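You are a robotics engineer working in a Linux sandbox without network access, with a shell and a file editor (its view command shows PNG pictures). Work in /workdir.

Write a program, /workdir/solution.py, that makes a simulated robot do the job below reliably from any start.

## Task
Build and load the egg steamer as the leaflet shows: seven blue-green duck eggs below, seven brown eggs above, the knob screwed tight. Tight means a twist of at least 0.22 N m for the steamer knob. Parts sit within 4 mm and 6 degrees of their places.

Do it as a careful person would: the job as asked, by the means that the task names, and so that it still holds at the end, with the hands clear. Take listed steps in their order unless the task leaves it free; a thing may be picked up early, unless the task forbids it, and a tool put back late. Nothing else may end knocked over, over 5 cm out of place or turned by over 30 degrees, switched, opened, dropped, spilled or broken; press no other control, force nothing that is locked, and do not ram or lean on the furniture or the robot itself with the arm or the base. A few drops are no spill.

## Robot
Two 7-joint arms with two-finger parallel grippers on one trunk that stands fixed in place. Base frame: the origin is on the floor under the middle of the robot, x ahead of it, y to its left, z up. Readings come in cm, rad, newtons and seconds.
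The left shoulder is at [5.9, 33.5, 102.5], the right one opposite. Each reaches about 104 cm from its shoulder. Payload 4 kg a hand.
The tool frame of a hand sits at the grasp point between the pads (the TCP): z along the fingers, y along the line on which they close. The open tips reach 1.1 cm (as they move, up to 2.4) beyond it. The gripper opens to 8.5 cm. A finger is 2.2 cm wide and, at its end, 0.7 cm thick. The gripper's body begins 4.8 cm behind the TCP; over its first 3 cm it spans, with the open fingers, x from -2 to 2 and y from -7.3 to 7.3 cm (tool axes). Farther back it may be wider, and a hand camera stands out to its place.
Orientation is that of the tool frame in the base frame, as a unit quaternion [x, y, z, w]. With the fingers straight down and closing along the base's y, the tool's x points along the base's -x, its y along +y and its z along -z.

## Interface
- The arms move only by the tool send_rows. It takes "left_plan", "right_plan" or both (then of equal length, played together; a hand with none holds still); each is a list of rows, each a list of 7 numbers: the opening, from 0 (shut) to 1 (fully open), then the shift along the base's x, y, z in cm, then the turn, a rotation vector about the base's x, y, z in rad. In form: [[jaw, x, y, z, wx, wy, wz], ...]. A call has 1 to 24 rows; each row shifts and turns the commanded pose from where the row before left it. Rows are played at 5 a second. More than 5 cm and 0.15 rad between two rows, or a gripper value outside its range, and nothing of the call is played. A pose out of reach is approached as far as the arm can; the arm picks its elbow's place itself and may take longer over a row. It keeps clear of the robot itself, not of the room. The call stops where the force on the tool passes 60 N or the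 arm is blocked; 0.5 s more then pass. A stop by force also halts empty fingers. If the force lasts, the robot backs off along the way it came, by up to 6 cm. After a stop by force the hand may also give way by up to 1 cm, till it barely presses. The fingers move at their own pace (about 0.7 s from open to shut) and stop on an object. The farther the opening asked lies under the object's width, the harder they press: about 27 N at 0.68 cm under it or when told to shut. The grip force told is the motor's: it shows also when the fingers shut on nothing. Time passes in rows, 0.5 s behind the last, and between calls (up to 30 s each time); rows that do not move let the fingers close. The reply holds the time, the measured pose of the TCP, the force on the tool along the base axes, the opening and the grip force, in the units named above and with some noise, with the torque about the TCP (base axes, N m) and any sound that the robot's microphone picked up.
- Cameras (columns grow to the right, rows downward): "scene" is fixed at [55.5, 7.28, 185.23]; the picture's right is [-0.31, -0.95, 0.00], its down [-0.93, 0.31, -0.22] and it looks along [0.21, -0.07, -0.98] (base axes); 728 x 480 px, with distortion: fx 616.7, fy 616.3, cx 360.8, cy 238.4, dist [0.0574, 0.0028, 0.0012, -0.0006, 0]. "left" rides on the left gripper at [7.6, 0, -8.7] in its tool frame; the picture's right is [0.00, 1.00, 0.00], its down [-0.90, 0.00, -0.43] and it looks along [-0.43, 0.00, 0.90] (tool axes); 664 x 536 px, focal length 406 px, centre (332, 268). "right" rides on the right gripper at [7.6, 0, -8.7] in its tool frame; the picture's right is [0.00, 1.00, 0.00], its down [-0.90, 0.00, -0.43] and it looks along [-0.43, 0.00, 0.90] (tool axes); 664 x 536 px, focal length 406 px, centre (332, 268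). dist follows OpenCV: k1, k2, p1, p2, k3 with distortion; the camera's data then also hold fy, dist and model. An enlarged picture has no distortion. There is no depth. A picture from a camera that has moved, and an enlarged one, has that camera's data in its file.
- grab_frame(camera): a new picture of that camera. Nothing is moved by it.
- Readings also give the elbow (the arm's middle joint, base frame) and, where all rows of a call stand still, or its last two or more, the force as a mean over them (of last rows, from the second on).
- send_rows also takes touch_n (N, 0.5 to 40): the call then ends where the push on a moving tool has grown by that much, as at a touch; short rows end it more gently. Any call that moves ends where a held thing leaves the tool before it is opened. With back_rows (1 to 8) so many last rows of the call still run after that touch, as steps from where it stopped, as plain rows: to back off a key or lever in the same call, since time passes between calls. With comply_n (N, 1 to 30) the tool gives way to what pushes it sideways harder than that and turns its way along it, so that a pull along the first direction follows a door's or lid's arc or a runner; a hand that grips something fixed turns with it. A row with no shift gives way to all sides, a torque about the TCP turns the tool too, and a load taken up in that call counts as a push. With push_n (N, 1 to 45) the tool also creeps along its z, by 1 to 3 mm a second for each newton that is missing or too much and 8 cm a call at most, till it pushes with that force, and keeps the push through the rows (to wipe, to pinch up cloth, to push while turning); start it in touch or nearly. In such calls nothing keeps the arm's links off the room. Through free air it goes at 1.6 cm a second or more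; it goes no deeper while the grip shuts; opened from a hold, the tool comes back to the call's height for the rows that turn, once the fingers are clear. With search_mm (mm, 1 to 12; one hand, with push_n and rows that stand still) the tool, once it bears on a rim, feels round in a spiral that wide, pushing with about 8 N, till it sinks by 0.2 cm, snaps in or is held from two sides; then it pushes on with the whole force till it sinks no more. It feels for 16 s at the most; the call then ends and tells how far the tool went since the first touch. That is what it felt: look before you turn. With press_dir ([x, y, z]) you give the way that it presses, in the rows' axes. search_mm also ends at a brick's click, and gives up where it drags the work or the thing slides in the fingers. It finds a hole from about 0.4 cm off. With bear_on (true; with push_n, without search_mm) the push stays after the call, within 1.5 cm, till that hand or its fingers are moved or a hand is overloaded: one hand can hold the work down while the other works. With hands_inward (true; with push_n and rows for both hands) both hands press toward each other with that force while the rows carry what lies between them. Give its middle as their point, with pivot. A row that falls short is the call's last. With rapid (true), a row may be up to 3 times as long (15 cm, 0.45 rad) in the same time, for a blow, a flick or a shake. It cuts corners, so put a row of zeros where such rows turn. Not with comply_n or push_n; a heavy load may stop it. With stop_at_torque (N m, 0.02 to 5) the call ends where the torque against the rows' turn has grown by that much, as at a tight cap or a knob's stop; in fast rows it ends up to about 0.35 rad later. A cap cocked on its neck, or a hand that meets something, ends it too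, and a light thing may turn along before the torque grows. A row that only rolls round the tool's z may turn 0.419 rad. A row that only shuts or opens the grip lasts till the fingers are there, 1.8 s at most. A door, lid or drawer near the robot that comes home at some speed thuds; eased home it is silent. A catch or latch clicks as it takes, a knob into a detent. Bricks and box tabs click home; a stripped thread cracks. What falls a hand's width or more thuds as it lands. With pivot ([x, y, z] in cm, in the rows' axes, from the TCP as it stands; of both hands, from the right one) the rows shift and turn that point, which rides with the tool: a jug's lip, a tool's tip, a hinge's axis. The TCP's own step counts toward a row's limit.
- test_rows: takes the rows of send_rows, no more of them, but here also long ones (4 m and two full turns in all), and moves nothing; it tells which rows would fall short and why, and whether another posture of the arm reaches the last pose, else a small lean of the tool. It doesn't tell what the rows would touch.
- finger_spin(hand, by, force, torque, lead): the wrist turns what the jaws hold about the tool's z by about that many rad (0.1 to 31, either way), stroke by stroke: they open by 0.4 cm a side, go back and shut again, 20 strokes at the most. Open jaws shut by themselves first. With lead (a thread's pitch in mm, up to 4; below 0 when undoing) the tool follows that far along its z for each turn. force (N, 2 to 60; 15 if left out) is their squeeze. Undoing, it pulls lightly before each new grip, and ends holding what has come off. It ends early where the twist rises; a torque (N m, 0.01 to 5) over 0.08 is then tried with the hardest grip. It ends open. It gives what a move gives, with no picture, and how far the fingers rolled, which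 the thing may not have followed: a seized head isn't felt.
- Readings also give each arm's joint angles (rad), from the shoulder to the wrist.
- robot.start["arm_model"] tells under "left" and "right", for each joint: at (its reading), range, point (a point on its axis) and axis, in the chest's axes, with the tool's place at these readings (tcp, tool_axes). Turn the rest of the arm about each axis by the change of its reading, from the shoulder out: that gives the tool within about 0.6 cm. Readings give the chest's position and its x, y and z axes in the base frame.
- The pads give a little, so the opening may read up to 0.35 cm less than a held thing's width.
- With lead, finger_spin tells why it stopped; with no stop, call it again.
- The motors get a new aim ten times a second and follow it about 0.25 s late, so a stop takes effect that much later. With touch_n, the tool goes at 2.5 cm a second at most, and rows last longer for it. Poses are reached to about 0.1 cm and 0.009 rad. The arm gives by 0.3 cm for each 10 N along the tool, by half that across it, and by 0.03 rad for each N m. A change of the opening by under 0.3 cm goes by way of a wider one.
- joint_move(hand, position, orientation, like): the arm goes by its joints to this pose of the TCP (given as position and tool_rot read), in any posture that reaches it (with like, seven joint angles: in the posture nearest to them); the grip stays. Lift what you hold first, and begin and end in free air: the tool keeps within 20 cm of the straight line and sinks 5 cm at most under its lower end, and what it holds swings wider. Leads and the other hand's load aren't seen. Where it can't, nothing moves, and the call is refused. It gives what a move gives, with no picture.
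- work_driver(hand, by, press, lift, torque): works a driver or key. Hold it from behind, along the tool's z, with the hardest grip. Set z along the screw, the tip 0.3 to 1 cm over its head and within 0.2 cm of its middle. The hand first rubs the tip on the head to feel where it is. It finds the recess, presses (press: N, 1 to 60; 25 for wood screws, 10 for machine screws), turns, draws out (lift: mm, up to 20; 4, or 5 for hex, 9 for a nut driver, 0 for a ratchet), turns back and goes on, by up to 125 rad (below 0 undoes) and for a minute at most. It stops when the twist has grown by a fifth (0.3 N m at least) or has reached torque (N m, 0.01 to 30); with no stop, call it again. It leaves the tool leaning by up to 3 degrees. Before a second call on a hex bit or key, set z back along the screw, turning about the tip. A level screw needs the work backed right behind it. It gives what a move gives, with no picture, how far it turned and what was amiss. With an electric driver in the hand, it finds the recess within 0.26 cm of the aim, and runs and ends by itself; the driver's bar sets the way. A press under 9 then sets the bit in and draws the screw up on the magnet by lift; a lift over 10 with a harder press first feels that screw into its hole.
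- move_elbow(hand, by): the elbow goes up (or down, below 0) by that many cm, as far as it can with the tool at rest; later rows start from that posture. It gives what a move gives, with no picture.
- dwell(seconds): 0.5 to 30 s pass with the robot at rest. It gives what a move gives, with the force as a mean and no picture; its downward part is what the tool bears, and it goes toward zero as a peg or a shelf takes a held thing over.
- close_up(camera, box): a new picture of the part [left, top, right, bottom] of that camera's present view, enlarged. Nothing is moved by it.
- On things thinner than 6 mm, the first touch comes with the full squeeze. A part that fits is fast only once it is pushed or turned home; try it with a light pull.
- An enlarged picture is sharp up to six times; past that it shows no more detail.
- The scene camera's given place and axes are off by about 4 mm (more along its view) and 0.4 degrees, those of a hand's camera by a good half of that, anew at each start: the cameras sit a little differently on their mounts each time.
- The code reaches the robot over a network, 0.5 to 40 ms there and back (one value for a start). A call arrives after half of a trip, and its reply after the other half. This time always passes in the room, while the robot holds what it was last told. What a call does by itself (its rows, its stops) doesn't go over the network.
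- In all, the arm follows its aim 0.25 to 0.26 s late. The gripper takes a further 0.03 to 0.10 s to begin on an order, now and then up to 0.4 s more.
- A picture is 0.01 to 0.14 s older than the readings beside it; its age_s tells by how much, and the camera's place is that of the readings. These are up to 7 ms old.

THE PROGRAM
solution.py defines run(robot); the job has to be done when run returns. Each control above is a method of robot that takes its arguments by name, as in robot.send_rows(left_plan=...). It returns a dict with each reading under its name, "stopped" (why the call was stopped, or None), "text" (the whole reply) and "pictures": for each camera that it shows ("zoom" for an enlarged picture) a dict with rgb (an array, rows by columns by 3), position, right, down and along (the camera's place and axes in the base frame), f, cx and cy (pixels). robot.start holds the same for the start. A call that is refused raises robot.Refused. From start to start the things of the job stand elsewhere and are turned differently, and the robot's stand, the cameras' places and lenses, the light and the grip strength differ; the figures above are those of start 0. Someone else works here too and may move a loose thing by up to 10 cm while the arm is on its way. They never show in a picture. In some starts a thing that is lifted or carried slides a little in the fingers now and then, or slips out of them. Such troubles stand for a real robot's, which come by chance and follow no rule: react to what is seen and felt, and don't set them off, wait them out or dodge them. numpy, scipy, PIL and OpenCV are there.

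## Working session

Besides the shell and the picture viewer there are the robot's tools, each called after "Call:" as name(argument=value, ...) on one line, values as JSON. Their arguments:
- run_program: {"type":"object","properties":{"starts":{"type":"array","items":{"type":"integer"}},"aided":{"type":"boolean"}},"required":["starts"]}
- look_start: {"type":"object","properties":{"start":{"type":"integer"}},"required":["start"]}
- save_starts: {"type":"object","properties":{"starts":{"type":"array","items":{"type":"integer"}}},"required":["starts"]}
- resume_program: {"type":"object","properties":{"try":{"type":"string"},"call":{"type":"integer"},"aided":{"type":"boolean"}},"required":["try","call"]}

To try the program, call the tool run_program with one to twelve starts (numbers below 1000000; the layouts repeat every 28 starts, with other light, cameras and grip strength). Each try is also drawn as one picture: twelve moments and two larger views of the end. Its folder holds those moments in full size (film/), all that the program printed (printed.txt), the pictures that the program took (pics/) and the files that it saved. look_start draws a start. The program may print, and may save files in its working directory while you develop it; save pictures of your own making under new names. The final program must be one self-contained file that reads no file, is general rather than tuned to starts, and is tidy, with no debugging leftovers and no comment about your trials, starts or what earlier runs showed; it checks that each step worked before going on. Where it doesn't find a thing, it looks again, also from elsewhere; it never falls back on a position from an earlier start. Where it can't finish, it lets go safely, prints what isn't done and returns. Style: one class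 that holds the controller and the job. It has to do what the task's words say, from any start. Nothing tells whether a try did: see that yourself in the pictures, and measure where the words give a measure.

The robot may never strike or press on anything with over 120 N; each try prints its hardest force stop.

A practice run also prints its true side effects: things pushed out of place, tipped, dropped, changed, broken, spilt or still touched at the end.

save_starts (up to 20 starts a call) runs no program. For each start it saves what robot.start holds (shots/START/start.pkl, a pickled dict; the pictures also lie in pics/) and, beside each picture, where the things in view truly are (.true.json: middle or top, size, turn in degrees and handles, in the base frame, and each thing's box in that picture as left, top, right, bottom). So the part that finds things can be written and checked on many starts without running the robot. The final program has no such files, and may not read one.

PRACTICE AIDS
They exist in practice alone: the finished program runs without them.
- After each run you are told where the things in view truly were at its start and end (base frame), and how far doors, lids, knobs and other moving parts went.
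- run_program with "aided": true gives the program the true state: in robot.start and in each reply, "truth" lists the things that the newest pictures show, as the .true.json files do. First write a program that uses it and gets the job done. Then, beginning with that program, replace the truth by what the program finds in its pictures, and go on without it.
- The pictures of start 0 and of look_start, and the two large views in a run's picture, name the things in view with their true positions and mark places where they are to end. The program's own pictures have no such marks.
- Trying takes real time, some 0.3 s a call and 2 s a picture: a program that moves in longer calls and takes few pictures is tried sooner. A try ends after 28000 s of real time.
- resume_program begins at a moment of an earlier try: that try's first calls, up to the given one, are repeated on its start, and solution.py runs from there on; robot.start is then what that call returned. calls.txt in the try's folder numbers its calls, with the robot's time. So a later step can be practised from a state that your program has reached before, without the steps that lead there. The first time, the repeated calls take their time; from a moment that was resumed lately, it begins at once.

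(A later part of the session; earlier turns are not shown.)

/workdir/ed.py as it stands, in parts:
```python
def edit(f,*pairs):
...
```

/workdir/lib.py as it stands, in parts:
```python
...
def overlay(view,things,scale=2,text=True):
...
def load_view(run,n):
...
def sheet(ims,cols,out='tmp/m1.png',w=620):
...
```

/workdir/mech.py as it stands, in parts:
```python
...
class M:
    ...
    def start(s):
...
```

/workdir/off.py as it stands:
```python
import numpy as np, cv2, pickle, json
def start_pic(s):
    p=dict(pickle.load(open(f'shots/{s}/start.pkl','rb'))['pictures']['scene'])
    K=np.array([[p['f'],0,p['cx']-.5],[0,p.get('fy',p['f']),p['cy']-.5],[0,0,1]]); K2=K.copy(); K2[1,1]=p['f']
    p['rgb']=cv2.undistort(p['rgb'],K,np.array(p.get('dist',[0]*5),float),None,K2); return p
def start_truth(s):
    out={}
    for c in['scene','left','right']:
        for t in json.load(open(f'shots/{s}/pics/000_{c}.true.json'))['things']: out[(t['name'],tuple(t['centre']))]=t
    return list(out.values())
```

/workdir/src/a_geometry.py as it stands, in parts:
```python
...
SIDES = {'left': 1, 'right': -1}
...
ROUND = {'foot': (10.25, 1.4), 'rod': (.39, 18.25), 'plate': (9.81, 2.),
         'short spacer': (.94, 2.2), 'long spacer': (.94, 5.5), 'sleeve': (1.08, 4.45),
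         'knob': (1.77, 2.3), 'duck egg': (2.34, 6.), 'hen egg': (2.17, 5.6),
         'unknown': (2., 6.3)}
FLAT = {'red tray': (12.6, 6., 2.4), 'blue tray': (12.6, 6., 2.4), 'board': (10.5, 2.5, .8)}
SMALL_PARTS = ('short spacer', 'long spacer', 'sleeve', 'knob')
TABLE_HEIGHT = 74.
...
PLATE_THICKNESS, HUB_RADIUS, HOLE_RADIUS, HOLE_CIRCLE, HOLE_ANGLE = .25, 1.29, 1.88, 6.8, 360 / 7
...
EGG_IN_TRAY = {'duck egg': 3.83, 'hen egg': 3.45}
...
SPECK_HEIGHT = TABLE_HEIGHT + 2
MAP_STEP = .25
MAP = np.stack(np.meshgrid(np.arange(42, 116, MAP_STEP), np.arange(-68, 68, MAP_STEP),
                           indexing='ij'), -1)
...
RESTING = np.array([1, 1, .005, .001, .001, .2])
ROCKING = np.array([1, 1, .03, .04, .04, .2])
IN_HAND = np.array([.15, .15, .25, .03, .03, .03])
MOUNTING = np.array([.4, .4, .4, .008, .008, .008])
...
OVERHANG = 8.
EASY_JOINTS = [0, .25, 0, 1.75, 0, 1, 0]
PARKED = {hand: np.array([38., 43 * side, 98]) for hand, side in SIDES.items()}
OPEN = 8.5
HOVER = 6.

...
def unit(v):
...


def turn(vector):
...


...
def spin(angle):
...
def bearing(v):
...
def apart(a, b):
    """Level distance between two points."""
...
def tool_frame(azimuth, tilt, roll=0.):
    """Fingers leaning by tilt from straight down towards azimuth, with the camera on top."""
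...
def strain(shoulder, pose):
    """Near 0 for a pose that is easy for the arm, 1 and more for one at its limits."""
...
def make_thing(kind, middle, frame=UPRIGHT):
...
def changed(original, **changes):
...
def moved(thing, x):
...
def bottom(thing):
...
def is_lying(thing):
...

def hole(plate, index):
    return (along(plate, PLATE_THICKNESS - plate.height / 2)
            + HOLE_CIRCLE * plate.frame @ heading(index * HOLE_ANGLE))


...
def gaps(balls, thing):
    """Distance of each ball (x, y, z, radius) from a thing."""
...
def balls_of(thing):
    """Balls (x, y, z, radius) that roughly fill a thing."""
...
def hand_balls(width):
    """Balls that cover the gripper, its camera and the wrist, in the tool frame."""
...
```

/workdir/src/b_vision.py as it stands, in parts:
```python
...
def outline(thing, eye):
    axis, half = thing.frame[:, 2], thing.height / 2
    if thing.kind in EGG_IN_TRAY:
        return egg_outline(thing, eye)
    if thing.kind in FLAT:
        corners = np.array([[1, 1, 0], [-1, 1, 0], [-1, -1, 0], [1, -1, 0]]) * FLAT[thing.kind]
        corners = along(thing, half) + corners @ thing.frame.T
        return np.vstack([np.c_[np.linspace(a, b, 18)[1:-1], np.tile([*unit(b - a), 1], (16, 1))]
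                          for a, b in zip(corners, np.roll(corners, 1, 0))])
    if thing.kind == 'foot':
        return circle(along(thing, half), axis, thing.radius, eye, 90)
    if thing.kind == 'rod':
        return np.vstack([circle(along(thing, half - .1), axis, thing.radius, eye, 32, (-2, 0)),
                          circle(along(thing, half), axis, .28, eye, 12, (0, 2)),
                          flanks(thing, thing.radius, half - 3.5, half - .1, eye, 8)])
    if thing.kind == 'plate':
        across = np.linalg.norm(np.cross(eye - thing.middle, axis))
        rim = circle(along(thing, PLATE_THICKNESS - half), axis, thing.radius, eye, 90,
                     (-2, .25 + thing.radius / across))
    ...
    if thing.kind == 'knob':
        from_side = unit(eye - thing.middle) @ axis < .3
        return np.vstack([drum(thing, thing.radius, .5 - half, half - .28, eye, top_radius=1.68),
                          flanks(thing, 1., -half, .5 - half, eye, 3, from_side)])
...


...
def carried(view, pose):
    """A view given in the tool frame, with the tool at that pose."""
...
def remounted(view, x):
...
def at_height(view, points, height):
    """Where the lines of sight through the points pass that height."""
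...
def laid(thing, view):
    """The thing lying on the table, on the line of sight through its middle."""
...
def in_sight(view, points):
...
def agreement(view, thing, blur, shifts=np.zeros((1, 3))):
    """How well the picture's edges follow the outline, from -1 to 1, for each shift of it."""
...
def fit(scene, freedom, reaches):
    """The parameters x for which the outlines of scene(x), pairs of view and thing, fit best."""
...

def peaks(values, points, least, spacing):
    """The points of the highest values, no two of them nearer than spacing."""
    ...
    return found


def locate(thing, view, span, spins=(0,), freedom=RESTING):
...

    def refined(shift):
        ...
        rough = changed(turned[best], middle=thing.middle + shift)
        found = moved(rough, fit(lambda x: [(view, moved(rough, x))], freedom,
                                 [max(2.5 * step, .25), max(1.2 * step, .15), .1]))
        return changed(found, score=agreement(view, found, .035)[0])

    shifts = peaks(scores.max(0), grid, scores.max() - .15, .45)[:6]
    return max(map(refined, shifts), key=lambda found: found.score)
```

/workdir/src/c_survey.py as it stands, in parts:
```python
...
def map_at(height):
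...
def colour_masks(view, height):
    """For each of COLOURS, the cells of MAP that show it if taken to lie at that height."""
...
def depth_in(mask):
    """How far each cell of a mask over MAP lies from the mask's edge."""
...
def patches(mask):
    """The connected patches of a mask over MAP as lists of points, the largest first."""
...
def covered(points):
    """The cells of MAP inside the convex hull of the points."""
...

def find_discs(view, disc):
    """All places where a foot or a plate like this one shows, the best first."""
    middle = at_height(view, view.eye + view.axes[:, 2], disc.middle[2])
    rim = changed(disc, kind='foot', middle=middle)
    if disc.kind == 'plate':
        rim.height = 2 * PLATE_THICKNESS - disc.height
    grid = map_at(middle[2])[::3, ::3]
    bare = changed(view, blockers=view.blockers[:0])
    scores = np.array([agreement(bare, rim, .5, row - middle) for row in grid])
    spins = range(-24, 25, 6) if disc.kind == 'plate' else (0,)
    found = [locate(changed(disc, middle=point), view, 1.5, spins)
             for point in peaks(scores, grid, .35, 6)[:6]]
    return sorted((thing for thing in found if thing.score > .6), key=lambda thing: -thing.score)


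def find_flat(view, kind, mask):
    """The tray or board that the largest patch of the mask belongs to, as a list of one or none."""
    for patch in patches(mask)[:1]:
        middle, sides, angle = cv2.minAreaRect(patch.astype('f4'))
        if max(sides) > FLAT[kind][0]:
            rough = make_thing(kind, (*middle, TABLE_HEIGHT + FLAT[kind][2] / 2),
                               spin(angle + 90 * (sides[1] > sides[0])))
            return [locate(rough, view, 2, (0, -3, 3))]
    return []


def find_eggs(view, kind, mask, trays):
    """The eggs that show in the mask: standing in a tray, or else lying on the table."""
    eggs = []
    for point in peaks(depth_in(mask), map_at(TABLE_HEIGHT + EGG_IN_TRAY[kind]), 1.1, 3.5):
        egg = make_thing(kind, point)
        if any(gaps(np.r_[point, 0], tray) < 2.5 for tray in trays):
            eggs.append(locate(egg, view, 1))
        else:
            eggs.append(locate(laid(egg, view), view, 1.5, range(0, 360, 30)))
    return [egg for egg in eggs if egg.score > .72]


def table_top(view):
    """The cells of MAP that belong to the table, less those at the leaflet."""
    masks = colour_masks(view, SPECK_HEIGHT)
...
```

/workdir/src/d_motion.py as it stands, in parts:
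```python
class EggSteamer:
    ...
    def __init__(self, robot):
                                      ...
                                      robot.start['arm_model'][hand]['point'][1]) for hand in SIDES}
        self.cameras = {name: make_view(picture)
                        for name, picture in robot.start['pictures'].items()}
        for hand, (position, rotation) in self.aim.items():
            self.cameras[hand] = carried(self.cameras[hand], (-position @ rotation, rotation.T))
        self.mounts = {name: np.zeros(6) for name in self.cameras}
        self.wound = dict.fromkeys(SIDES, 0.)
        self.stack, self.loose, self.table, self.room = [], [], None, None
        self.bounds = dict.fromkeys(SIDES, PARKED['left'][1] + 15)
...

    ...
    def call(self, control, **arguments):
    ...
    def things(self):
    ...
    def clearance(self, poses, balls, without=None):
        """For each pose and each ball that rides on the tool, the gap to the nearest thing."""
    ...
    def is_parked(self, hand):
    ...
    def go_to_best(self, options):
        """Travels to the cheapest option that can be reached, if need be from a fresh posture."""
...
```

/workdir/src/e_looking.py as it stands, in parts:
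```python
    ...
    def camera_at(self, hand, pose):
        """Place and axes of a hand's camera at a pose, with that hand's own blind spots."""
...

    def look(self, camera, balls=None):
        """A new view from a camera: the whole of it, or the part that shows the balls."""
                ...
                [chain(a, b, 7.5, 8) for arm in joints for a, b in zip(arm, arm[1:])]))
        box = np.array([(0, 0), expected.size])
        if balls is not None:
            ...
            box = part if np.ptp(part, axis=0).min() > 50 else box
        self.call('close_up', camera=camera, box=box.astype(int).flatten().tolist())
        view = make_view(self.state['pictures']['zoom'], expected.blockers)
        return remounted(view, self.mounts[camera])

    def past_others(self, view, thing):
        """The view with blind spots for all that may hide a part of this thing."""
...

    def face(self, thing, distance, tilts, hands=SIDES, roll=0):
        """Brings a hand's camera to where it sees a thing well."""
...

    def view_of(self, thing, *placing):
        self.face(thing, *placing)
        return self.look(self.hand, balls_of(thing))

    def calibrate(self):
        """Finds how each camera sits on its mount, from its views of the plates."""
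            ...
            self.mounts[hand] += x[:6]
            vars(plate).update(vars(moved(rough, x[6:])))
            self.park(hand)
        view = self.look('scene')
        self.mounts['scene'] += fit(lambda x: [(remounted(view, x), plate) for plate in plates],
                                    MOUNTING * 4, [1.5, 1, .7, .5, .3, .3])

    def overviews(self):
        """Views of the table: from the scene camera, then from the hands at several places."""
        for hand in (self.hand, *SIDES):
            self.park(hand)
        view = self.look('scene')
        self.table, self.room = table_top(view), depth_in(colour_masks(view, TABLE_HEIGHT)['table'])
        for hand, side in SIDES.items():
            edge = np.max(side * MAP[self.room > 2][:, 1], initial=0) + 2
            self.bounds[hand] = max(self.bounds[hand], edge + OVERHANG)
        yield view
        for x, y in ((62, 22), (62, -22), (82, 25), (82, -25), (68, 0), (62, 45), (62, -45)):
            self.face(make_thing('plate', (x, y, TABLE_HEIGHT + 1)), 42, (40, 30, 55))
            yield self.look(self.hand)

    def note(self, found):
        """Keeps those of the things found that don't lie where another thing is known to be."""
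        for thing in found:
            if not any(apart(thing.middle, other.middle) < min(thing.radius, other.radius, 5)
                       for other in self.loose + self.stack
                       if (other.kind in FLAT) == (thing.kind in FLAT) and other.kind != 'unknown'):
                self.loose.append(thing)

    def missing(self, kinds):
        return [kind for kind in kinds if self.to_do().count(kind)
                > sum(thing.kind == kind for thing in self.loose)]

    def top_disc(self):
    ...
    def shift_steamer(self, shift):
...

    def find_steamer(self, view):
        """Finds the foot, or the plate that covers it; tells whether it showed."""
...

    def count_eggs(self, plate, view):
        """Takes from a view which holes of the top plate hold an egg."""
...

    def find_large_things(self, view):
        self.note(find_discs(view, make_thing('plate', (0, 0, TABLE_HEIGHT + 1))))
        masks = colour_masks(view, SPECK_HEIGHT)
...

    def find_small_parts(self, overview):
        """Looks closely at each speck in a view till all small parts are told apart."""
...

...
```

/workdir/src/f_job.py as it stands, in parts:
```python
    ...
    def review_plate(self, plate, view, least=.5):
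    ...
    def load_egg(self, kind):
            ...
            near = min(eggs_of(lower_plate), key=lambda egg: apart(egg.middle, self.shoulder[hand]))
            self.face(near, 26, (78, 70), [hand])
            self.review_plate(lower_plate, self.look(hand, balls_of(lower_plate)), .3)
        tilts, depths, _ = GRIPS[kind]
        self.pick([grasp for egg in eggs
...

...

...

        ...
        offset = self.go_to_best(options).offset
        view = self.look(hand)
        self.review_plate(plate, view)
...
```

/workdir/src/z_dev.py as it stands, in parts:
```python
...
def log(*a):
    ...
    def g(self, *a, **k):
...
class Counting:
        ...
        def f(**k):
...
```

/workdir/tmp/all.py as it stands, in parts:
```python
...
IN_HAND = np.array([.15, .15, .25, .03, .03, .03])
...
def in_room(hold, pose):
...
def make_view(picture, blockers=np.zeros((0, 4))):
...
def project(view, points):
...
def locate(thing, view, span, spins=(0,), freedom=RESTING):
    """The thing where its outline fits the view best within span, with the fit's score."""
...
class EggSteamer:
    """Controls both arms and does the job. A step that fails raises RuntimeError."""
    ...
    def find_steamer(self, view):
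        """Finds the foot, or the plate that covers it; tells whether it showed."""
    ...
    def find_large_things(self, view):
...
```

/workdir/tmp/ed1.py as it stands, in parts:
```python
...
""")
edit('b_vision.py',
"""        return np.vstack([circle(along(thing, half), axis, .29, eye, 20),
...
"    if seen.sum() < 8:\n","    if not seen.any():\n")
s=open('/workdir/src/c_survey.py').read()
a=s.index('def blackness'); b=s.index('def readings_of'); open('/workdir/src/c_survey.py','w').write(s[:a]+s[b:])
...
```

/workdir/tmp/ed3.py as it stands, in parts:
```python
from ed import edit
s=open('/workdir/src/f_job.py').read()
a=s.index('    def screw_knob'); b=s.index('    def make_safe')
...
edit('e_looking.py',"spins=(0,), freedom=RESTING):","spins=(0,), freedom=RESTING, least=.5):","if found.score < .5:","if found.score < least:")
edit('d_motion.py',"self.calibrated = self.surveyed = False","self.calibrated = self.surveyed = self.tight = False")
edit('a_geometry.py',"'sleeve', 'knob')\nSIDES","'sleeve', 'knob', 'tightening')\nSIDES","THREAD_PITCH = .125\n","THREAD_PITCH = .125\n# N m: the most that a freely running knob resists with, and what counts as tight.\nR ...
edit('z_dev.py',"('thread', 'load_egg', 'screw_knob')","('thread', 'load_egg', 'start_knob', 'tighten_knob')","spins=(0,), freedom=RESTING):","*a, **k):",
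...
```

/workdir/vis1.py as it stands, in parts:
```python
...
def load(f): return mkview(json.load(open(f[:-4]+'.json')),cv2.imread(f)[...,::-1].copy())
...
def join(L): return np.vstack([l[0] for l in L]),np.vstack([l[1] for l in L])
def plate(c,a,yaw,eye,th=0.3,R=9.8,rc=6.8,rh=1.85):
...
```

View /workdir/tmp/m1.png

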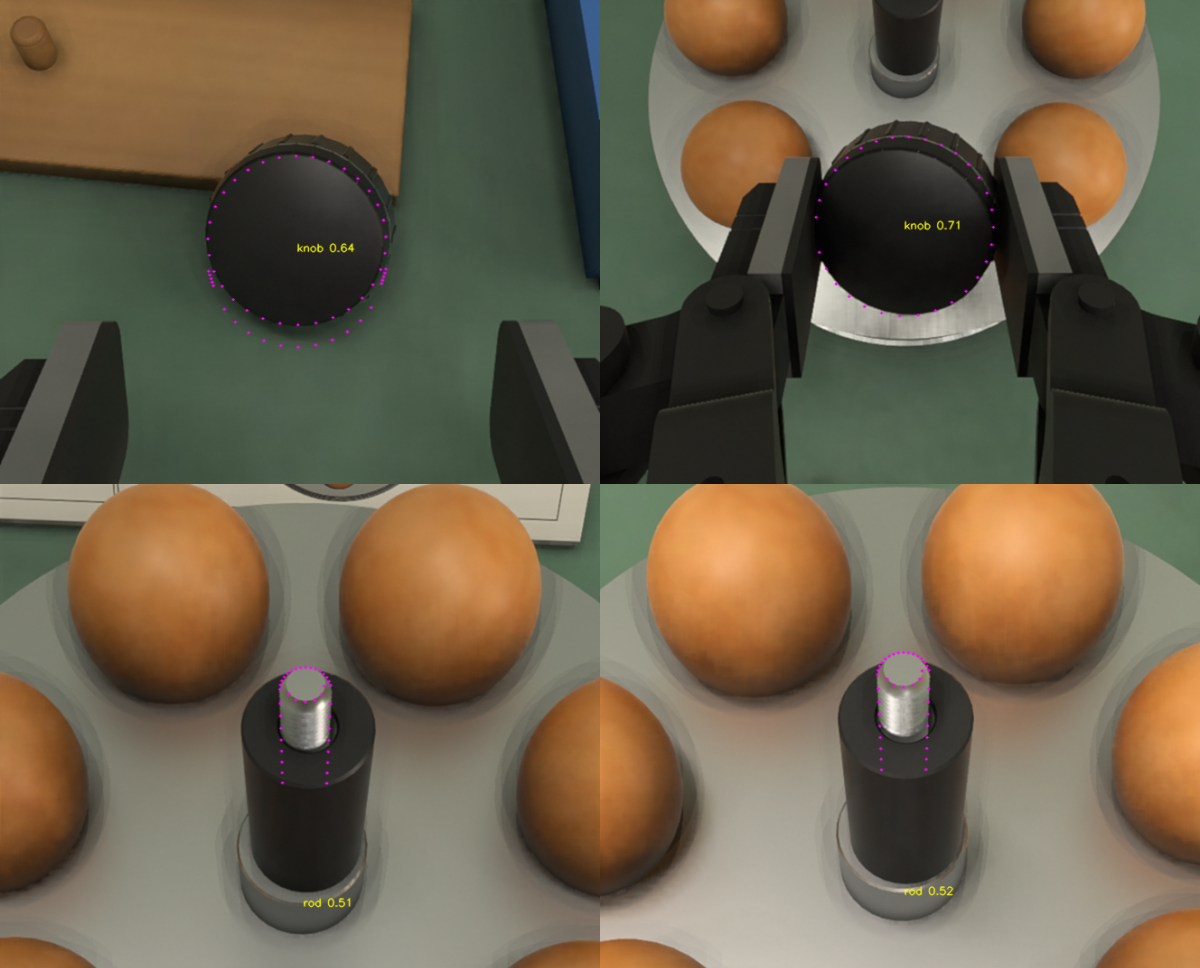

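```bash
cd /workdir && grep -B1 "speck" runs/022_start64/log.txt | grep -v "^--" | cut -c1-140 | head -12; grep "S knob\|S board" runs/022_start64/log.txt | head -4; cat > tmp/t_l.py <<'E'
from lib import *
ims=[]
for n in (10,11,12):
    d=load_view('022_start64',n); ims.append(overlay(d.view,[],1))
v=make_view(start_pic(8)); c=project(v,np.array([57,-15,75.])).astype(int); ims.append(cv2.resize(v.rgb.astype('u1')[max(c[1]-60,0):c[1]+60,c[0]-80:c[0]+80,::-1],None,fx=4,fy=4,interpolation=cv2.INTER_CUBIC))
sheet(ims,4,w=400)
E
./py tmp/t_l.py
```

```text
  view 10
    speck [ 56.   -22.    77.15] [('knob', 0.0, 75.1, 0.57)]
    speck [ 56.   -22.    77.15] []
  view 11
    speck [ 77.25 -29.25  77.15] [('sleeve', 0.0, 76.2, 0.89), ('short spacer', 90.0, 74.9, 0.61), ('long spacer', 0.0, 76.8, 0.59), ('sleev
    speck [ 77.25 -29.25  77.15] []
  view 12
    speck [59.   -6.75 77.15] [('short spacer', 0.0, 75.9, 0.83)]
    speck [59.   -6.75 77.15] []
  view 13
    speck [64.25 34.5  77.15] [('long spacer', 0.0, 76.7, 0.78)]
    S board [ 60.71 -13.95  74.4 ] yaw 83 lean 0.0 score 0.84
    S board [ 60.5  -13.97  74.4 ] yaw 84 lean 0.0 score 0.83
    S knob [ 55.92 -22.15  75.15] yaw 0 lean 0.0 score 0.57
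    S knob [81.16 -5.87 93.16] yaw 0 lean 0.0 score 0.00
```

View /workdir/tmp/m1.png

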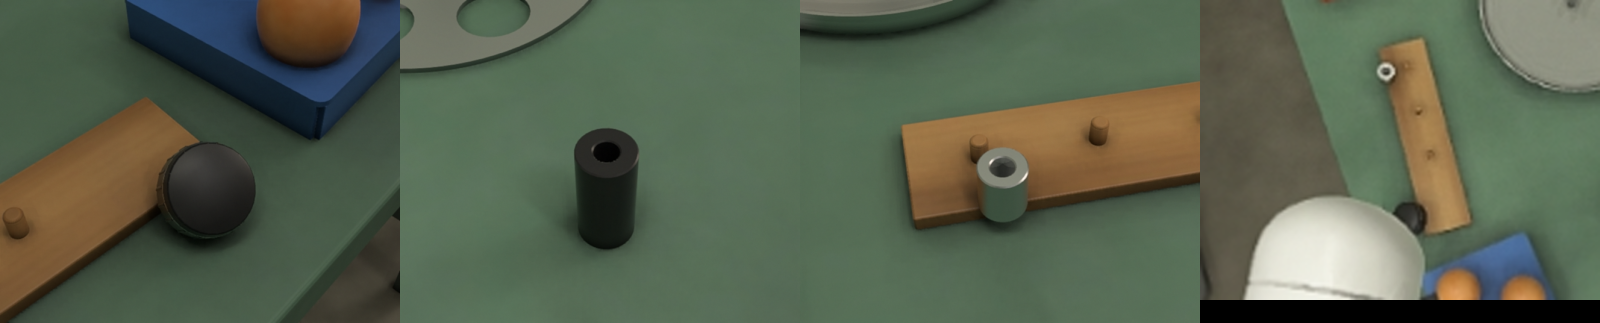

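```bash
cd /workdir && grep -v "close_up\|settled\|^    T \|^    S" runs/022_start68/log.txt | grep -B5 "^TROUBLE" | sed 's/ F\[.*w[0-9.]* / /' | cut -c1-210 | head -30; grep "^survey" runs/022_start*/log.txt | sed 's/np.float64//g' | cut -c1-85 | sort -u -k1,1; ./py - <<'E'
from lib import *
for s in range(14): v=make_view(start_pic(s)); print(s,v.eye.round(),end='; ')
E
```

```text
  t=323.8 send_ l n=21 [ 51.15 -30.03 100.62] [-55.  55.   0.] g0.0 q[ 0.6  0.7 -0.6  1.5  1.6  0.3 -1.4] e[ 29.  17. 134.]  
  view 37
  t=331.1 send_ l n=9 [ 62.82 -17.68  84.41] [-42.  65.  -0.] g0.0 q[ 0.2  1.2 -0.9  1.7  2.8  0.8 -2.1] e[ 45.  25. 117.]  
  view 38
    speck [ 70.75 -24.5   77.15] []
TROUBLE RuntimeError: not found: long spacer last fit long spacer [ 68.61 -22.17  74.94] 0.19 ['do_job', 'do_step', 'survey']
--
    speck [87.25 -3.25 77.15] []
  t=447.7 send_ l n=11 [ 54.   -14.36 104.38] [-45.  40.   0.] g0.1 q[ 0.6  0.5 -0.3  1.5  0.3  0.5 -0.3] e[ 22.  23. 140.]  
  view 47
  t=455.5 send_ l n=14 [ 70.97  26.   104.27] [-6. 40. -0.] g0.1 q[-0.   0.4 -0.2  1.6  0.2  0.4 -0.1] e[ 23.  34. 141.]  
  view 48
TROUBLE RuntimeError: no pose for this step can be reached last fit hen egg [107.94   8.41  76.17] 0.45 ['do_job', 'do_step', 'survey', 'find_small_parts', 'view_of', 'face', 'go_to_best']
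--
  view 59
    speck [68.75 -1.5  77.15] []
  t=599.8 send_ l n=15 [37.94 42.93 97.88] [0. 0. 0.] g0.1 q[-0.6  0.2 -0.3  1.9  0.1  1.1  0.2] e[ 11.  37. 144.]  
  t=603.3 send_ l n=12 [ 71.2   26.06 104.32] [-7. 40.  0.] g0.0 q[-0.1  0.4 -0.3  1.6  0.3  0.5 -0.2] e[ 24.  35. 141.]  
  view 60
TROUBLE RuntimeError: no pose for this step can be reached last fit hen egg [108.39  10.03  76.17] 0.47 ['do_job', 'do_step', 'survey', 'find_small_parts', 'view_of', 'face', 'go_to_best']
--
  t=719.7 send_ l n=9 [51.03 -0.38 84.62] [-13.  65.   0.] g0.1 q[ 1.7  1.2  1.   2.3 -0.2 -0.7 -1. ] e[  3.  -6. 119.]  
  view 70
    speck [61.   -2.5  77.15] []
  t=728.3 send_ l n=13 [ 71.03  25.95 104.49] [-7. 40. -0.] g0.0 q[-0.2  0.5 -0.5  1.6  0.5  0.5 -0.4] e[ 24.  38. 140.]  
  view 71
TROUBLE RuntimeError: no pose for this step can be reached last fit hen egg [107.87   9.97  76.17] 0.45 ['do_job', 'do_step', 'survey', 'find_small_parts', 'view_of', 'face', 'go_to_best']
runs/022_start60/log.txt:survey {'left': (77.75), 'right': (63.75)} {'scene': array([
runs/022_start64/log.txt:survey {'left': (62.75), 'right': (78.0)} {'scene': array([0
runs/022_start65/log.txt:survey {'left': (67.75), 'right': (78.0)} {'scene': array([0
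runs/022_start66/log.txt:survey {'left': (67.75), 'right': (68.25)} {'scene': array([
runs/022_start67/log.txt:survey {'left': (72.75), 'right': (73.75)} {'scene': array([
runs/022_start68/log.txt:survey {'left': (77.75), 'right': (68.5)} {'scene': array([0
runs/022_start69/log.txt:survey {'left': (74.0), 'right': (72.25)} {'scene': array([0
runs/022_start85/log.txt:survey {'left': (77.75), 'right': (69.0)} {'scene': array([0
runs/022_start86/log.txt:survey {'left': (77.75), 'right': (68.0)} {'scene': array([0
runs/022_start95/log.txt:survey {'left': (72.5), 'right': (72.5)} {'scene': array([0.
0 [ 56.   7. 185.]; 1 [ 53.  38. 189.]; 2 [ 45. -10. 180.]; 3 [ 50.  32. 182.]; 4 [ 55.   9. 189.]; 5 [ 40. -17. 181.]; 6 [ 57.   8. 193.]; 7 [ 53.  10. 189.]; 8 [ 53. -39. 180.]; 9 [ 55.  -9. 186.]; 10 [ 47.  24. 184.]; 11 [ 42.  27. 187.]; 12 [ 50.  22. 180.]; 13 [ 50.  26. 177.]; 
```

Call:
save_starts(starts=[112,113,114,115,116,117,118,119,120,121,122,123,124,125,140,141,142,143,144,145])

```text
shots/112: start.pkl, pics/000_scene.true.json, pics/000_right.true.json, pics/000_left.true.json
shots/113: start.pkl, pics/000_scene.true.json, pics/000_right.true.json, pics/000_left.true.json
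shots/114: start.pkl, pics/000_scene.true.json, pics/000_right.true.json, pics/000_left.true.json
shots/115: start.pkl, pics/000_scene.true.json, pics/000_right.true.json, pics/000_left.true.json
shots/116: start.pkl, pics/000_scene.true.json, pics/000_right.true.json, pics/000_left.true.json
shots/117: start.pkl, pics/000_scene.true.json, pics/000_right.true.json, pics/000_left.true.json
shots/118: start.pkl, pics/000_scene.true.json, pics/000_right.true.json, pics/000_left.true.json
shots/119: start.pkl, pics/000_scene.true.json, pics/000_right.true.json, pics/000_left.true.json
shots/120: start.pkl, pics/000_scene.true.json, pics/000_right.true.json, pics/000_left.true.json
shots/121: start.pkl, pics/000_scene.true.json, pics/000_right.true.json, pics/000_left.true.json
shots/122: start.pkl, pics/000_scene.true.json, pics/000_right.true.json, pics/000_left.true.json
shots/123: start.pkl, pics/000_scene.true.json, pics/000_right.true.json, pics/000_left.true.json
shots/124: start.pkl, pics/000_scene.true.json, pics/000_right.true.json, pics/000_left.true.json
shots/125: start.pkl, pics/000_scene.true.json, pics/000_right.true.json, pics/000_left.true.json
shots/140: start.pkl, pics/000_scene.true.json, pics/000_right.true.json, pics/000_left.true.json
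shots/141: start.pkl, pics/000_scene.true.json, pics/000_right.true.json, pics/000_left.true.json
shots/142: start.pkl, pics/000_scene.true.json, pics/000_right.true.json, pics/000_left.true.json
shots/143: start.pkl, pics/000_scene.true.json, pics/000_right.true.json, pics/000_left.true.json
shots/144: start.pkl, pics/000_scene.true.json, pics/000_right.true.json, pics/000_left.true.json
shots/145: start.pkl, pics/000_scene.true.json, pics/000_right.true.json, pics/000_left.true.json
```

Call:
save_starts(starts=[146,147,148,149,150,151,152,153,168,169,170,171,172,173,174,175,176,177,178,179])

```text
shots/146: start.pkl, pics/000_scene.true.json, pics/000_right.true.json, pics/000_left.true.json
shots/147: start.pkl, pics/000_scene.true.json, pics/000_right.true.json, pics/000_left.true.json
shots/148: start.pkl, pics/000_scene.true.json, pics/000_right.true.json, pics/000_left.true.json
shots/149: start.pkl, pics/000_scene.true.json, pics/000_right.true.json, pics/000_left.true.json
shots/150: start.pkl, pics/000_scene.true.json, pics/000_right.true.json, pics/000_left.true.json
shots/151: start.pkl, pics/000_scene.true.json, pics/000_right.true.json, pics/000_left.true.json
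shots/152: start.pkl, pics/000_scene.true.json, pics/000_right.true.json, pics/000_left.true.json
shots/153: start.pkl, pics/000_scene.true.json, pics/000_right.true.json, pics/000_left.true.json
shots/168: start.pkl, pics/000_scene.true.json, pics/000_right.true.json, pics/000_left.true.json
shots/169: start.pkl, pics/000_scene.true.json, pics/000_right.true.json, pics/000_left.true.json
shots/170: start.pkl, pics/000_scene.true.json, pics/000_right.true.json, pics/000_left.true.json
shots/171: start.pkl, pics/000_scene.true.json, pics/000_right.true.json, pics/000_left.true.json
shots/172: start.pkl, pics/000_scene.true.json, pics/000_right.true.json, pics/000_left.true.json
shots/173: start.pkl, pics/000_scene.true.json, pics/000_right.true.json, pics/000_left.true.json
shots/174: start.pkl, pics/000_scene.true.json, pics/000_right.true.json, pics/000_left.true.json
shots/175: start.pkl, pics/000_scene.true.json, pics/000_right.true.json, pics/000_left.true.json
shots/176: start.pkl, pics/000_scene.true.json, pics/000_right.true.json, pics/000_left.true.json
shots/177: start.pkl, pics/000_scene.true.json, pics/000_right.true.json, pics/000_left.true.json
shots/178: start.pkl, pics/000_scene.true.json, pics/000_right.true.json, pics/000_left.true.json
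shots/179: start.pkl, pics/000_scene.true.json, pics/000_right.true.json, pics/000_left.true.json
```

```bash
cd /workdir && ./py - <<'E'
from lib import *
for s in sorted(int(x) for x in os.listdir('shots') if x.isdigit() and int(x)>100):
    v=make_view(start_pic(s))
    if v.eye[2]<170 or abs(v.eye[1])>45: print(s,s%28,v.eye.round(),round(v.focus),end='; ')
print()
for r in sorted(os.listdir('runs')):
    if r>'017' and os.path.exists(f'runs/{r}/v001.pkl'):
        v=load_view(r,1).view
        if v.eye[2]<170: print(r,v.eye.round(),v.focus)
E
```

```text
120 8 [ 47. -76. 154.] 472; 150 10 [  -1. -109.  135.] 640; 169 1 [  7. -46. 158.] 553; 
021_start56 [ 53.  21. 119.] 406.0
021_start58 [ 53.  21. 119.] 406.0
021_start63 [ 53.  21. 119.] 406.0
021_start67 [ 53.  21. 119.] 406.0
022_start66 [ 31. -77. 144.] 570.9
022_start68 [ 37.  63. 155.] 491.6
```

```bash
cd /workdir && ./py - <<'E'
from lib import *
ims=[]
for s in (120,150,169):
    v=make_view(start_pic(s)); st=pickle.load(open(f'shots/{s}/start.pkl','rb'))
    class R: start=st
    j=EggSteamer(R); t=time.time(); print(j.find_steamer(v)); j.find_large_things(v); print(s,time.time()-t,[(t.kind,round(float(t.score),2)) for t in j.stack+j.loose])
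    ims.append(overlay(v,j.stack+j.loose,1,False))
sheet(ims,3,w=560)
E
```

```text
True
120 3.9674243927001953 [('foot', 0.76), ('rod', 0.0), ('plate', 0.87), ('plate', 0.82), ('red tray', 0.65), ('blue tray', 0.8), ('board', 0.81), ('duck egg', 0.92), ('duck egg', 0.86), ('duck egg', 0.96), ('duck egg', 0.86), ('duck egg', 0.92), ('duck egg', 0.9), ('hen egg', 0.92), ('hen egg', 0.95), ('hen egg', 0.95), ('hen egg', 0.97), ('hen egg', 0.93), ('hen egg', 0.95), ('hen egg', 0.96)]
True
150 5.082780361175537 [('foot', 0.74), ('rod', 0.0), ('plate', 0.77), ('red tray', 0.4), ('blue tray', 0.5), ('board', 0.89), ('duck egg', 0.86), ('hen egg', 0.84), ('hen egg', 0.77), ('hen egg', 0.82), ('hen egg', 0.91), ('hen egg', 0.82), ('hen egg', 0.81), ('hen egg', 0.86)]
True
169 3.8276784420013428 [('foot', 0.77), ('rod', 0.0), ('plate', 0.82), ('red tray', 0.49), ('blue tray', 0.65), ('board', 0.88), ('duck egg', 0.84), ('duck egg', 0.85), ('duck egg', 0.82), ('duck egg', 0.81), ('duck egg', 0.96), ('duck egg', 0.89), ('duck egg', 0.91), ('hen egg', 0.93), ('hen egg', 0.97), ('hen egg', 0.96), ('hen egg', 0.97), ('hen egg', 0.91), ('hen egg', 0.93), ('hen egg', 0.9)]
```

View /workdir/tmp/m1.png

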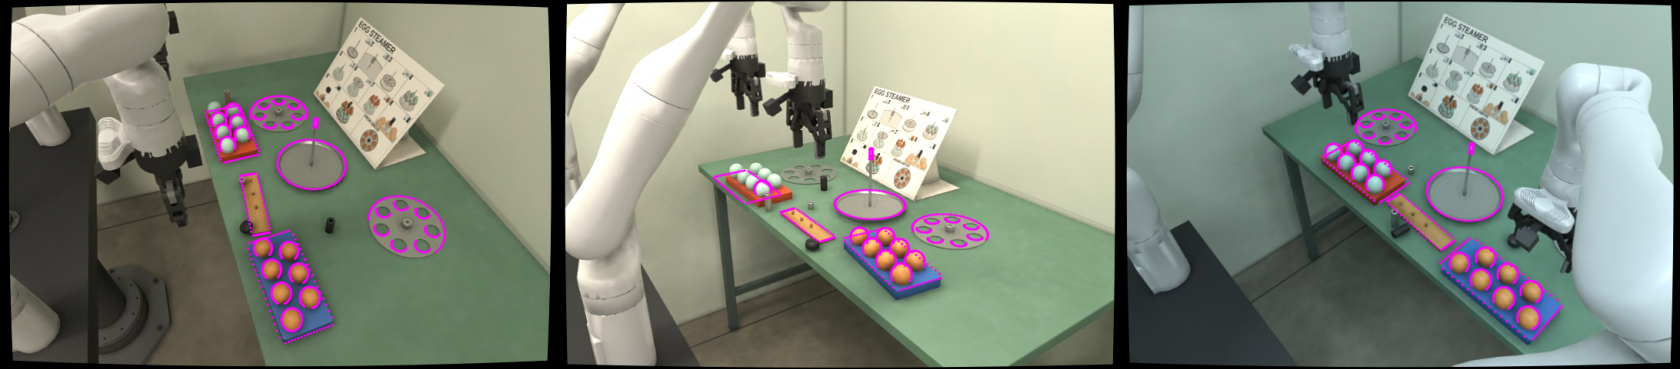

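```bash
cd /workdir && cat > tmp/t_k.py <<'E'
from lib import *
import lib,re
cases=[]
for run in sorted(os.listdir('runs')):
    if run[:3] in('018','022') and '64' not in run:
        L=open(f'runs/{run}/log.txt').read().split('\n')
        for i,l in enumerate(L):
            if l.startswith('    hold knob'): cases.append((run,int(L[i-1].split()[-1]))); break
V=[(load_view(r,n),load_view(r,n-1)) for r,n in cases]
_d=lib.drum
for R in (1.68,1.70,1.72,1.74):
    lib.drum=lambda thing,radius,low,high,eye,top_radius=None,bore=None:_d(thing,radius,low,high,eye,R,bore)
    out=[]
    for d,p in V:
        t=in_room(d.held,d.pose); f=locate(t,d.view,.5,freedom=IN_HAND); k=[t for t in p.loose if t.kind=='knob'][0]; g=locate(k,p.view,1.2)
        out.append([*(f.middle-t.middle),f.score,g.score])
    print(R,np.mean(out,0),np.std(out,0))
E
./py tmp/t_k.py
```

```text
1.68 [-0.05 -0.02  0.2   0.88  0.79] [0.04 0.05 0.04 0.04 0.05]
1.7 [-0.05 -0.01  0.1   0.88  0.75] [0.04 0.05 0.04 0.05 0.05]
1.72 [-0.04 -0.   -0.01  0.89  0.79] [0.04 0.05 0.04 0.05 0.06]
1.74 [-0.03  0.   -0.11  0.87  0.81] [0.04 0.05 0.03 0.06 0.06]
```

```bash
cd /workdir && cp -r src src_022 && ./py - <<'E'
from ed import edit
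edit('b_vision.py',"top_radius=1.68","top_radius=1.72","half - 3.5, half - .1, eye, 8","half - 1.2, half - .1, eye, 6",
"""        found = moved(rough, fit(lambda x: [(view, moved(rough, x))], freedom,
                                 [max(2.5 * step, .25), max(1.2 * step, .15), .1]))
        return changed(found, score=agreement(view, found, .035)[0])
""","""        return fitted(rough, [view], freedom, [max(2.5 * step, .25), max(1.2 * step, .15), .1])
""","    return max(map(refined, shifts), key=lambda found: found.score)\n","    return best_of(map(refined, shifts))\n",
"def peaks(",'''def fitted(thing, views, freedom, reaches):
    """The thing where its outline fits the views best, with the fit's score."""
    found = moved(thing, fit(lambda x: [(view, moved(thing, x)) for view in views], freedom, reaches))
    return changed(found, score=np.mean([agreement(view, found, .035) for view in views]))


def best_of(things):
    return max(things, key=lambda thing: thing.score)


def peaks(''')
edit('a_geometry.py',"IN_HAND =","TUMBLED = np.array([1, 1, .7, .2, .2, .2])\nIN_HAND =",
"def hole(plate",'''def resting(kind, point, lean=0., towards=0., floor=0.):
    """A round thing that stands, leans or lies on the table, or on a floor that high over it."""
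    radius, height = ROUND[kind]
    frame = spin(towards) @ turn([0, np.radians(lean), 0])
    rise = height / 2 * abs(frame[2, 2]) + radius * abs(frame[2, 0])
    return make_thing(kind, (*point[:2], TABLE_HEIGHT + floor + rise), frame)


def hole(plate''',
"PARKED = {hand: np.array([38., 43 * side, 98]) for hand, side in SIDES.items()}\n",
"PARKED = {hand: np.array([38., 43 * side, 98]) for hand, side in SIDES.items()}\nLOOKOUT = {hand: np.array([44., 20 * side, 120]) for hand, side in SIDES.items()}\n",
"MAP = np.stack(np.meshgrid(np.arange(42, 116, MAP_STEP), np.arange(-68, 68, MAP_STEP),","MAP = np.stack(np.meshgrid(np.arange(42, 116, MAP_STEP), np.arange(-70, 70, MAP_STEP),")
s=open('src/c_survey.py').read()
s=s[:s.index('def find_discs(')]+'''def find_discs(view, disc):
    """All places where a foot or a plate like this one shows, the best first."""
    middle = at_height(view, view.eye + view.axes[:, 2], disc.middle[2])
    rim = changed(disc, kind='foot', middle=middle)
    if disc.kind == 'plate':
        rim.height = 2 * PLATE_THICKNESS - disc.height
    grid = map_at(middle[2])[::3, ::3]
    scores = np.array([rim_agreement(view, rim, row) for row in grid])
    spins = range(-24, 25, 6) if disc.kind == 'plate' else (0,)
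    found = [locate(changed(disc, middle=point), view, 1.5, spins)
             for point in peaks(scores, grid, .3, 6)[:5]]
    return sorted(found, key=lambda thing: -thing.score)


def find_plates(view):
    """The loose plates in a view, also those that lie askew."""
    plates = []
    for flat in find_discs(view, resting('plate', (0, 0))):
        if flat.score < .75:
            flat = best_of([flat, *(fitted(changed(flat, frame=spin(angle) @ flat.frame), [view], TUMBLED,
                                           [1.5, 1.2, .9, .6, .4, .25, .15, .1]) for angle in (0, 17, -17))])
        plates.append(flat)
    return [plate for plate in plates if plate.score > .6 and is_framed(view, plate)]


def is_framed(view, thing):
    return in_sight(view, outline(thing, view.eye)[:, :3]).mean() > .8


def find_flat(view, kind, mask):
    """The tray or board that the largest patch of the mask belongs to, as a list of one or none."""
    for patch in patches(mask)[:1]:
        middle, sides, angle = cv2.minAreaRect(patch.astype('f4'))
        rough = make_thing(kind, (*middle, TABLE_HEIGHT + FLAT[kind][2] / 2),
                           spin(angle + 90 * (sides[1] > sides[0])))
        if max(sides) > 1.5 * FLAT[kind][0] and is_framed(view, rough):
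            return [locate(rough, view, 2, (0, -3, 3))]
    return []


def find_eggs(view, kind, mask, trays):
    """The eggs that show in the mask: standing in a tray, or else lying on the table."""
    eggs = []
    for point in peaks(depth_in(mask), map_at(TABLE_HEIGHT + EGG_IN_TRAY[kind]), 1.1, 3.5):
        egg = make_thing(kind, point)
        if any(gaps(np.r_[point, 0], tray) < 2.5 for tray in trays):
            eggs.append(locate(egg, view, 1))
        else:
            eggs.append(locate(laid(egg, view), view, 1.5, range(0, 360, 30)))
    return [egg for egg in eggs if egg.score > .72 and is_framed(view, egg)]


def table_top(masks):
    """The cells of MAP that belong to the table, with all that stands on it."""
    cells = MAP[depth_in(masks['table']) > 2]
    return depth_in(~covered(cells)) < 1.7 if len(cells) else np.zeros_like(masks['table'])


def find_specks(view, known):
    """The points where something small, grey or black shows that isn't among the known things."""
    masks = colour_masks(view, SPECK_HEIGHT)
    grey = masks['grey'] & table_top(masks)
    for thing in known:
        if thing.kind not in ('board', 'unknown'):
            points = outline(thing, view.eye)[:, :3]
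            points = np.vstack([points, np.c_[points[:, :2], np.full(len(points), bottom(thing))]])
            grey &= depth_in(~covered(at_height(view, points, SPECK_HEIGHT))) > .3
    for patch in patches(depth_in(~grey) < .6):
        if len(patch) * MAP_STEP ** 2 > 90:
            grey &= depth_in(~covered(patch)) > 1
    share = cv2.GaussianBlur(grey.astype('f4'), (0, 0), .6 / MAP_STEP)
    return peaks(share, map_at(SPECK_HEIGHT), .17, 2.5)


def readings_of(view, point, kinds):
    """What a speck near a point may be: these kinds of part, standing, leaning or lying."""
    found = []
    for kind in kinds:
        attitudes = ((0, (0,)), (25, range(0, 360, 40)),
                     (90, range(0, 360, 15) if kind == 'knob' else range(0, 180, 9)))
        found += [locate(resting(kind, point, lean, floor=.3), view, 3.6, spins)
                  for lean, spins in attitudes]
    return sorted((part for part in found if part.score > .35), key=lambda part: -part.score)


def triangulated(part, views):
    """A part that the first view shows, at the distance and the lean that fit the second too."""
    ray = unit(part.middle - views[0].eye)
    shifts = np.arange(-3, 2, .1)[:, None] * ray
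    hinge = unit(np.cross(ray, part.frame[:, 2]))
    tipped = [changed(part, frame=turn(angle * hinge) @ part.frame) for angle in np.linspace(-.3, .3, 5)]
    scores = np.array([agreement(views[0], trial, .1) + agreement(views[1], trial, .1, shifts)
                       for trial in tipped])
    which, where = np.unravel_index(scores.argmax(), scores.shape)
    found = fitted(changed(tipped[which], middle=part.middle + shifts[where]), views, TUMBLED, [.3, .2, .15, .1])
    for floor in (0, FLAT['board'][2]):
        level = resting(part.kind, found.middle, 90 * is_lying(found), bearing(found.frame[:, 2]), floor)
        if abs(level.middle[2] - found.middle[2]) < .35:
            level = fitted(level, views, RESTING, [.2, .1])
            if level.score > found.score - .05:
                return changed(level, score=max(level.score, found.score))
    return found


'''
s=s.replace("    scores = np.array([rim_agreement(view, rim, row) for row in grid])\n","    bare = changed(view, blockers=view.blockers[:0])\n    scores = np.array([agreement(bare, rim, .5, row - middle) for row in grid])\n")
open('src/c_survey.py','w').write(s)
edit('d_motion.py',"""        self.cameras = {name: make_view(picture)
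                        for name, picture in robot.start['pictures'].items()}
        for hand, (position, rotation) in self.aim.items():
            self.cameras[hand] = carried(self.cameras[hand], (-position @ rotation, rotation.T))
        self.mounts = {name: np.zeros(6) for name in self.cameras}
""","""        self.cameras = {hand: carried(make_view(robot.start['pictures'][hand]),
                                      (-position @ rotation, rotation.T))
                        for hand, (position, rotation) in self.aim.items()}
        self.mounts = {hand: np.zeros(6) for hand in SIDES}
""","self.stack, self.loose, self.table, self.room = [], [], None, None","self.stack, self.loose, self.room = [], [], np.zeros(MAP.shape[:2])")
s=open('src/e_looking.py').read()
def between(s,a,b,new):
    i=s.index(a); j=s.index(b,i) if b else len(s); return s[:i]+new+s[j:]
s=between(s,"    def look(","        box = np.array",'''    def look(self, balls=None):
        """A new view from the working hand: the whole of it, or the part that shows the balls."""
        self.call('dwell', seconds=.5)
        expected = self.camera_at(self.hand, self.pose(self.hand))
''')
s=s.replace("camera=camera, box","camera=self.hand, box").replace("return remounted(view, self.mounts[camera])","return remounted(view, self.mounts[self.hand])")
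s=between(s,"    def face(","    def calibrate",'''    def view_of(self, thing, distance, tilts, hands=SIDES, roll=0, earlier=None):
        """Looks at a thing from where it shows well, and from well beside an earlier view."""
        options = []
        for hand, offset, tilt in product(hands, range(-60, 61, 20), tilts):
            azimuth = bearing(thing.middle - self.shoulder[hand]) + offset
            rotation = tool_frame(azimuth, tilt) @ spin(roll)
            camera = remounted(self.camera_at(hand, (np.zeros(3), rotation)), self.mounts[hand])
            pose = thing.middle - camera.eye - distance * camera.axes[:, 2], rotation
            gap = self.clearance([pose], hand_balls(self.jaw[hand])).min()
            effort = strain(self.shoulder[hand], pose)
            if gap > 1.5 and effort < 1:
                view = self.past_others(self.camera_at(hand, pose), thing)
                seen = in_sight(view, outline(thing, view.eye)[:, :3]).mean()
                alike = view.axes[:, 2] @ unit(thing.middle - earlier.eye) if earlier else 0
                cost = (effort - 3 * seen + abs(offset) / 200 + abs(tilt - tilts[0]) / 60
                        + .5 * self.is_parked(hand) + 8 * max(alike - .75, 0))
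                options.append(SimpleNamespace(cost=cost, hand=hand, pose=pose))
        self.go_to_best(options)
        return self.look(None if distance > 35 else balls_of(thing))

''')
s=between(s,"            vars(plate).update","    def missing(",'''            vars(plate).update(vars(moved(rough, x[6:])))

    def overviews(self):
        """Lists of views of the table: first its two halves from high up, then nearer views."""
        halves = []
        for hand in sorted(SIDES, key=lambda hand: hand != self.hand):
            self.go_to_best([SimpleNamespace(cost=0, hand=hand, jaw=OPEN,
                                             pose=(LOOKOUT[hand], tool_frame(0, 45)))])
            halves.append(self.look())
        self.room = depth_in(np.any([colour_masks(view, TABLE_HEIGHT)['table'] for view in halves], 0))
        for hand, side in SIDES.items():
            edge = np.max(side * MAP[self.room > 2][:, 1], initial=0) + 2
            self.bounds[hand] = max(self.bounds[hand], edge + OVERHANG)
        yield halves
        for spot in ((62, 0), (64, 30), (64, -30), (82, 25), (82, -25), (78, 0)):
            yield [self.view_of(resting('plate', spot), 42, (40, 30, 55))]

    def note(self, found):
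        """Keeps the things found, unless a clearer sighting or the steamer is in the same place."""
        def same(a, b):
            if a.kind in FLAT or b.kind in FLAT:
                return a.kind == b.kind
            return apart(a.middle, b.middle) < min(a.radius, b.radius, 5)

        for thing in found:
            if not (any(same(thing, part) for part in self.stack)
                    or any(same(thing, other) and other.score > thing.score for other in self.loose)):
                self.loose = [other for other in self.loose if not same(thing, other)] + [thing]

''')
s=between(s,"    def find_steamer(","    def count_eggs",'''    def find_steamer(self, views):
        """Finds the foot, or the plate that covers it; tells whether it showed."""
        disc = self.top_disc() if self.stack else resting('foot', (0, 0))
        sightings = [changed(found, view=view) for view in views for found in find_discs(view, disc)
                     if found.score > .6 and is_framed(view, found)
                     and (not self.stack or apart(found.middle, disc.middle) < 14)]
        if not sightings:
            return False
        found = best_of(sightings)
        self.stack = self.stack or [disc, resting('rod', disc.middle)]
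        self.shift_steamer(found.middle - disc.middle)
        disc.frame = found.frame
        if disc is self.stack[-1]:
            self.count_eggs(disc, found.view)
        return True

''')
s=s.replace("self.note(find_discs(view, make_thing('plate', (0, 0, TABLE_HEIGHT + 1))))","self.note(find_plates(view))")
s=between(s,"    def find_small_parts(",None,'''    def find_small_parts(self, views):
        """Looks closely at the specks in the views, one by one, till no small part is missing."""
        tried = []
        while self.missing(SMALL_PARTS) and len(tried) < 8:
            specks = [resting('unknown', point) for view in views
                      for point in find_specks(view, self.things())]
            self.loose += specks
            for speck in specks:
                if all(apart(speck.middle, other.middle) > 2 for other in tried):
                    break
            else:
                speck = None
            part = speck and self.read_part(speck)
            self.loose = [thing for thing in self.loose if thing.kind != 'unknown']
            if not speck:
                return
            self.loose += [part] * bool(part)
            tried += [speck] * (not part)

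    def read_part(self, speck):
        """The small part that two close views show at a speck, or None."""
        known = [thing for thing in self.loose if thing.kind in SMALL_PARTS]

        def close_view(thing, earlier=None):
            view = self.view_of(thing, 23, (65, 50, 35), earlier=earlier)
            return reduce(wiped, known, self.past_others(view, thing))

        first = close_view(speck)
        readings = readings_of(first, speck.middle, self.missing(SMALL_PARTS))[:5]
        if not readings:
            return None
        views = first, close_view(changed(speck, middle=(speck.middle + readings[0].middle) / 2), first)
        parts = [triangulated(part, views) for part in readings]
        parts = [part for part in parts if part.score > .48 and part.middle[2] > TABLE_HEIGHT + .6
                 and all(gaps(balls_of(part), other).min() > -.3 for other in known)]
        return best_of(parts) if parts else None

    def survey(self, kinds):
        """Finds the steamer and the things of these kinds anew, looking on till none is missing."""
        steamer_seen, self.loose = False, []
        for views in self.overviews():
            steamer_seen = steamer_seen or self.find_steamer(views)
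            for view in views:
                self.find_large_things(view)
            if set(self.missing(kinds)) & set(SMALL_PARTS):
                self.find_small_parts(views[::-1])
            if steamer_seen and not self.missing(kinds):
                return
        raise RuntimeError('not found: ' + ', '.join(self.missing(kinds) or ['the steamer']))

''')
open('src/e_looking.py','w').write(s)
s=open('src/f_job.py').read()
s=s.replace("self.look(self.hand, ","self.look(").replace("self.look(hand, ","self.look(").replace("self.look(hand)","self.look()")
open('src/f_job.py','w').write(s)
edit('f_job.py',"""            self.face(near, 26, (78, 70), [hand])
            self.review_plate(lower_plate, self.look(balls_of(lower_plate)), .3)
""","""            self.face(near, 26, (78, 70), [hand])
            self.review_plate(lower_plate, self.look(balls_of(lower_plate)), .3)
""")
E
grep -n "self.face\|self.table\|'scene'" src/[a-f]*.py
```

```text
src/f_job.py:178:            self.face(near, 26, (78, 70), [hand])
```

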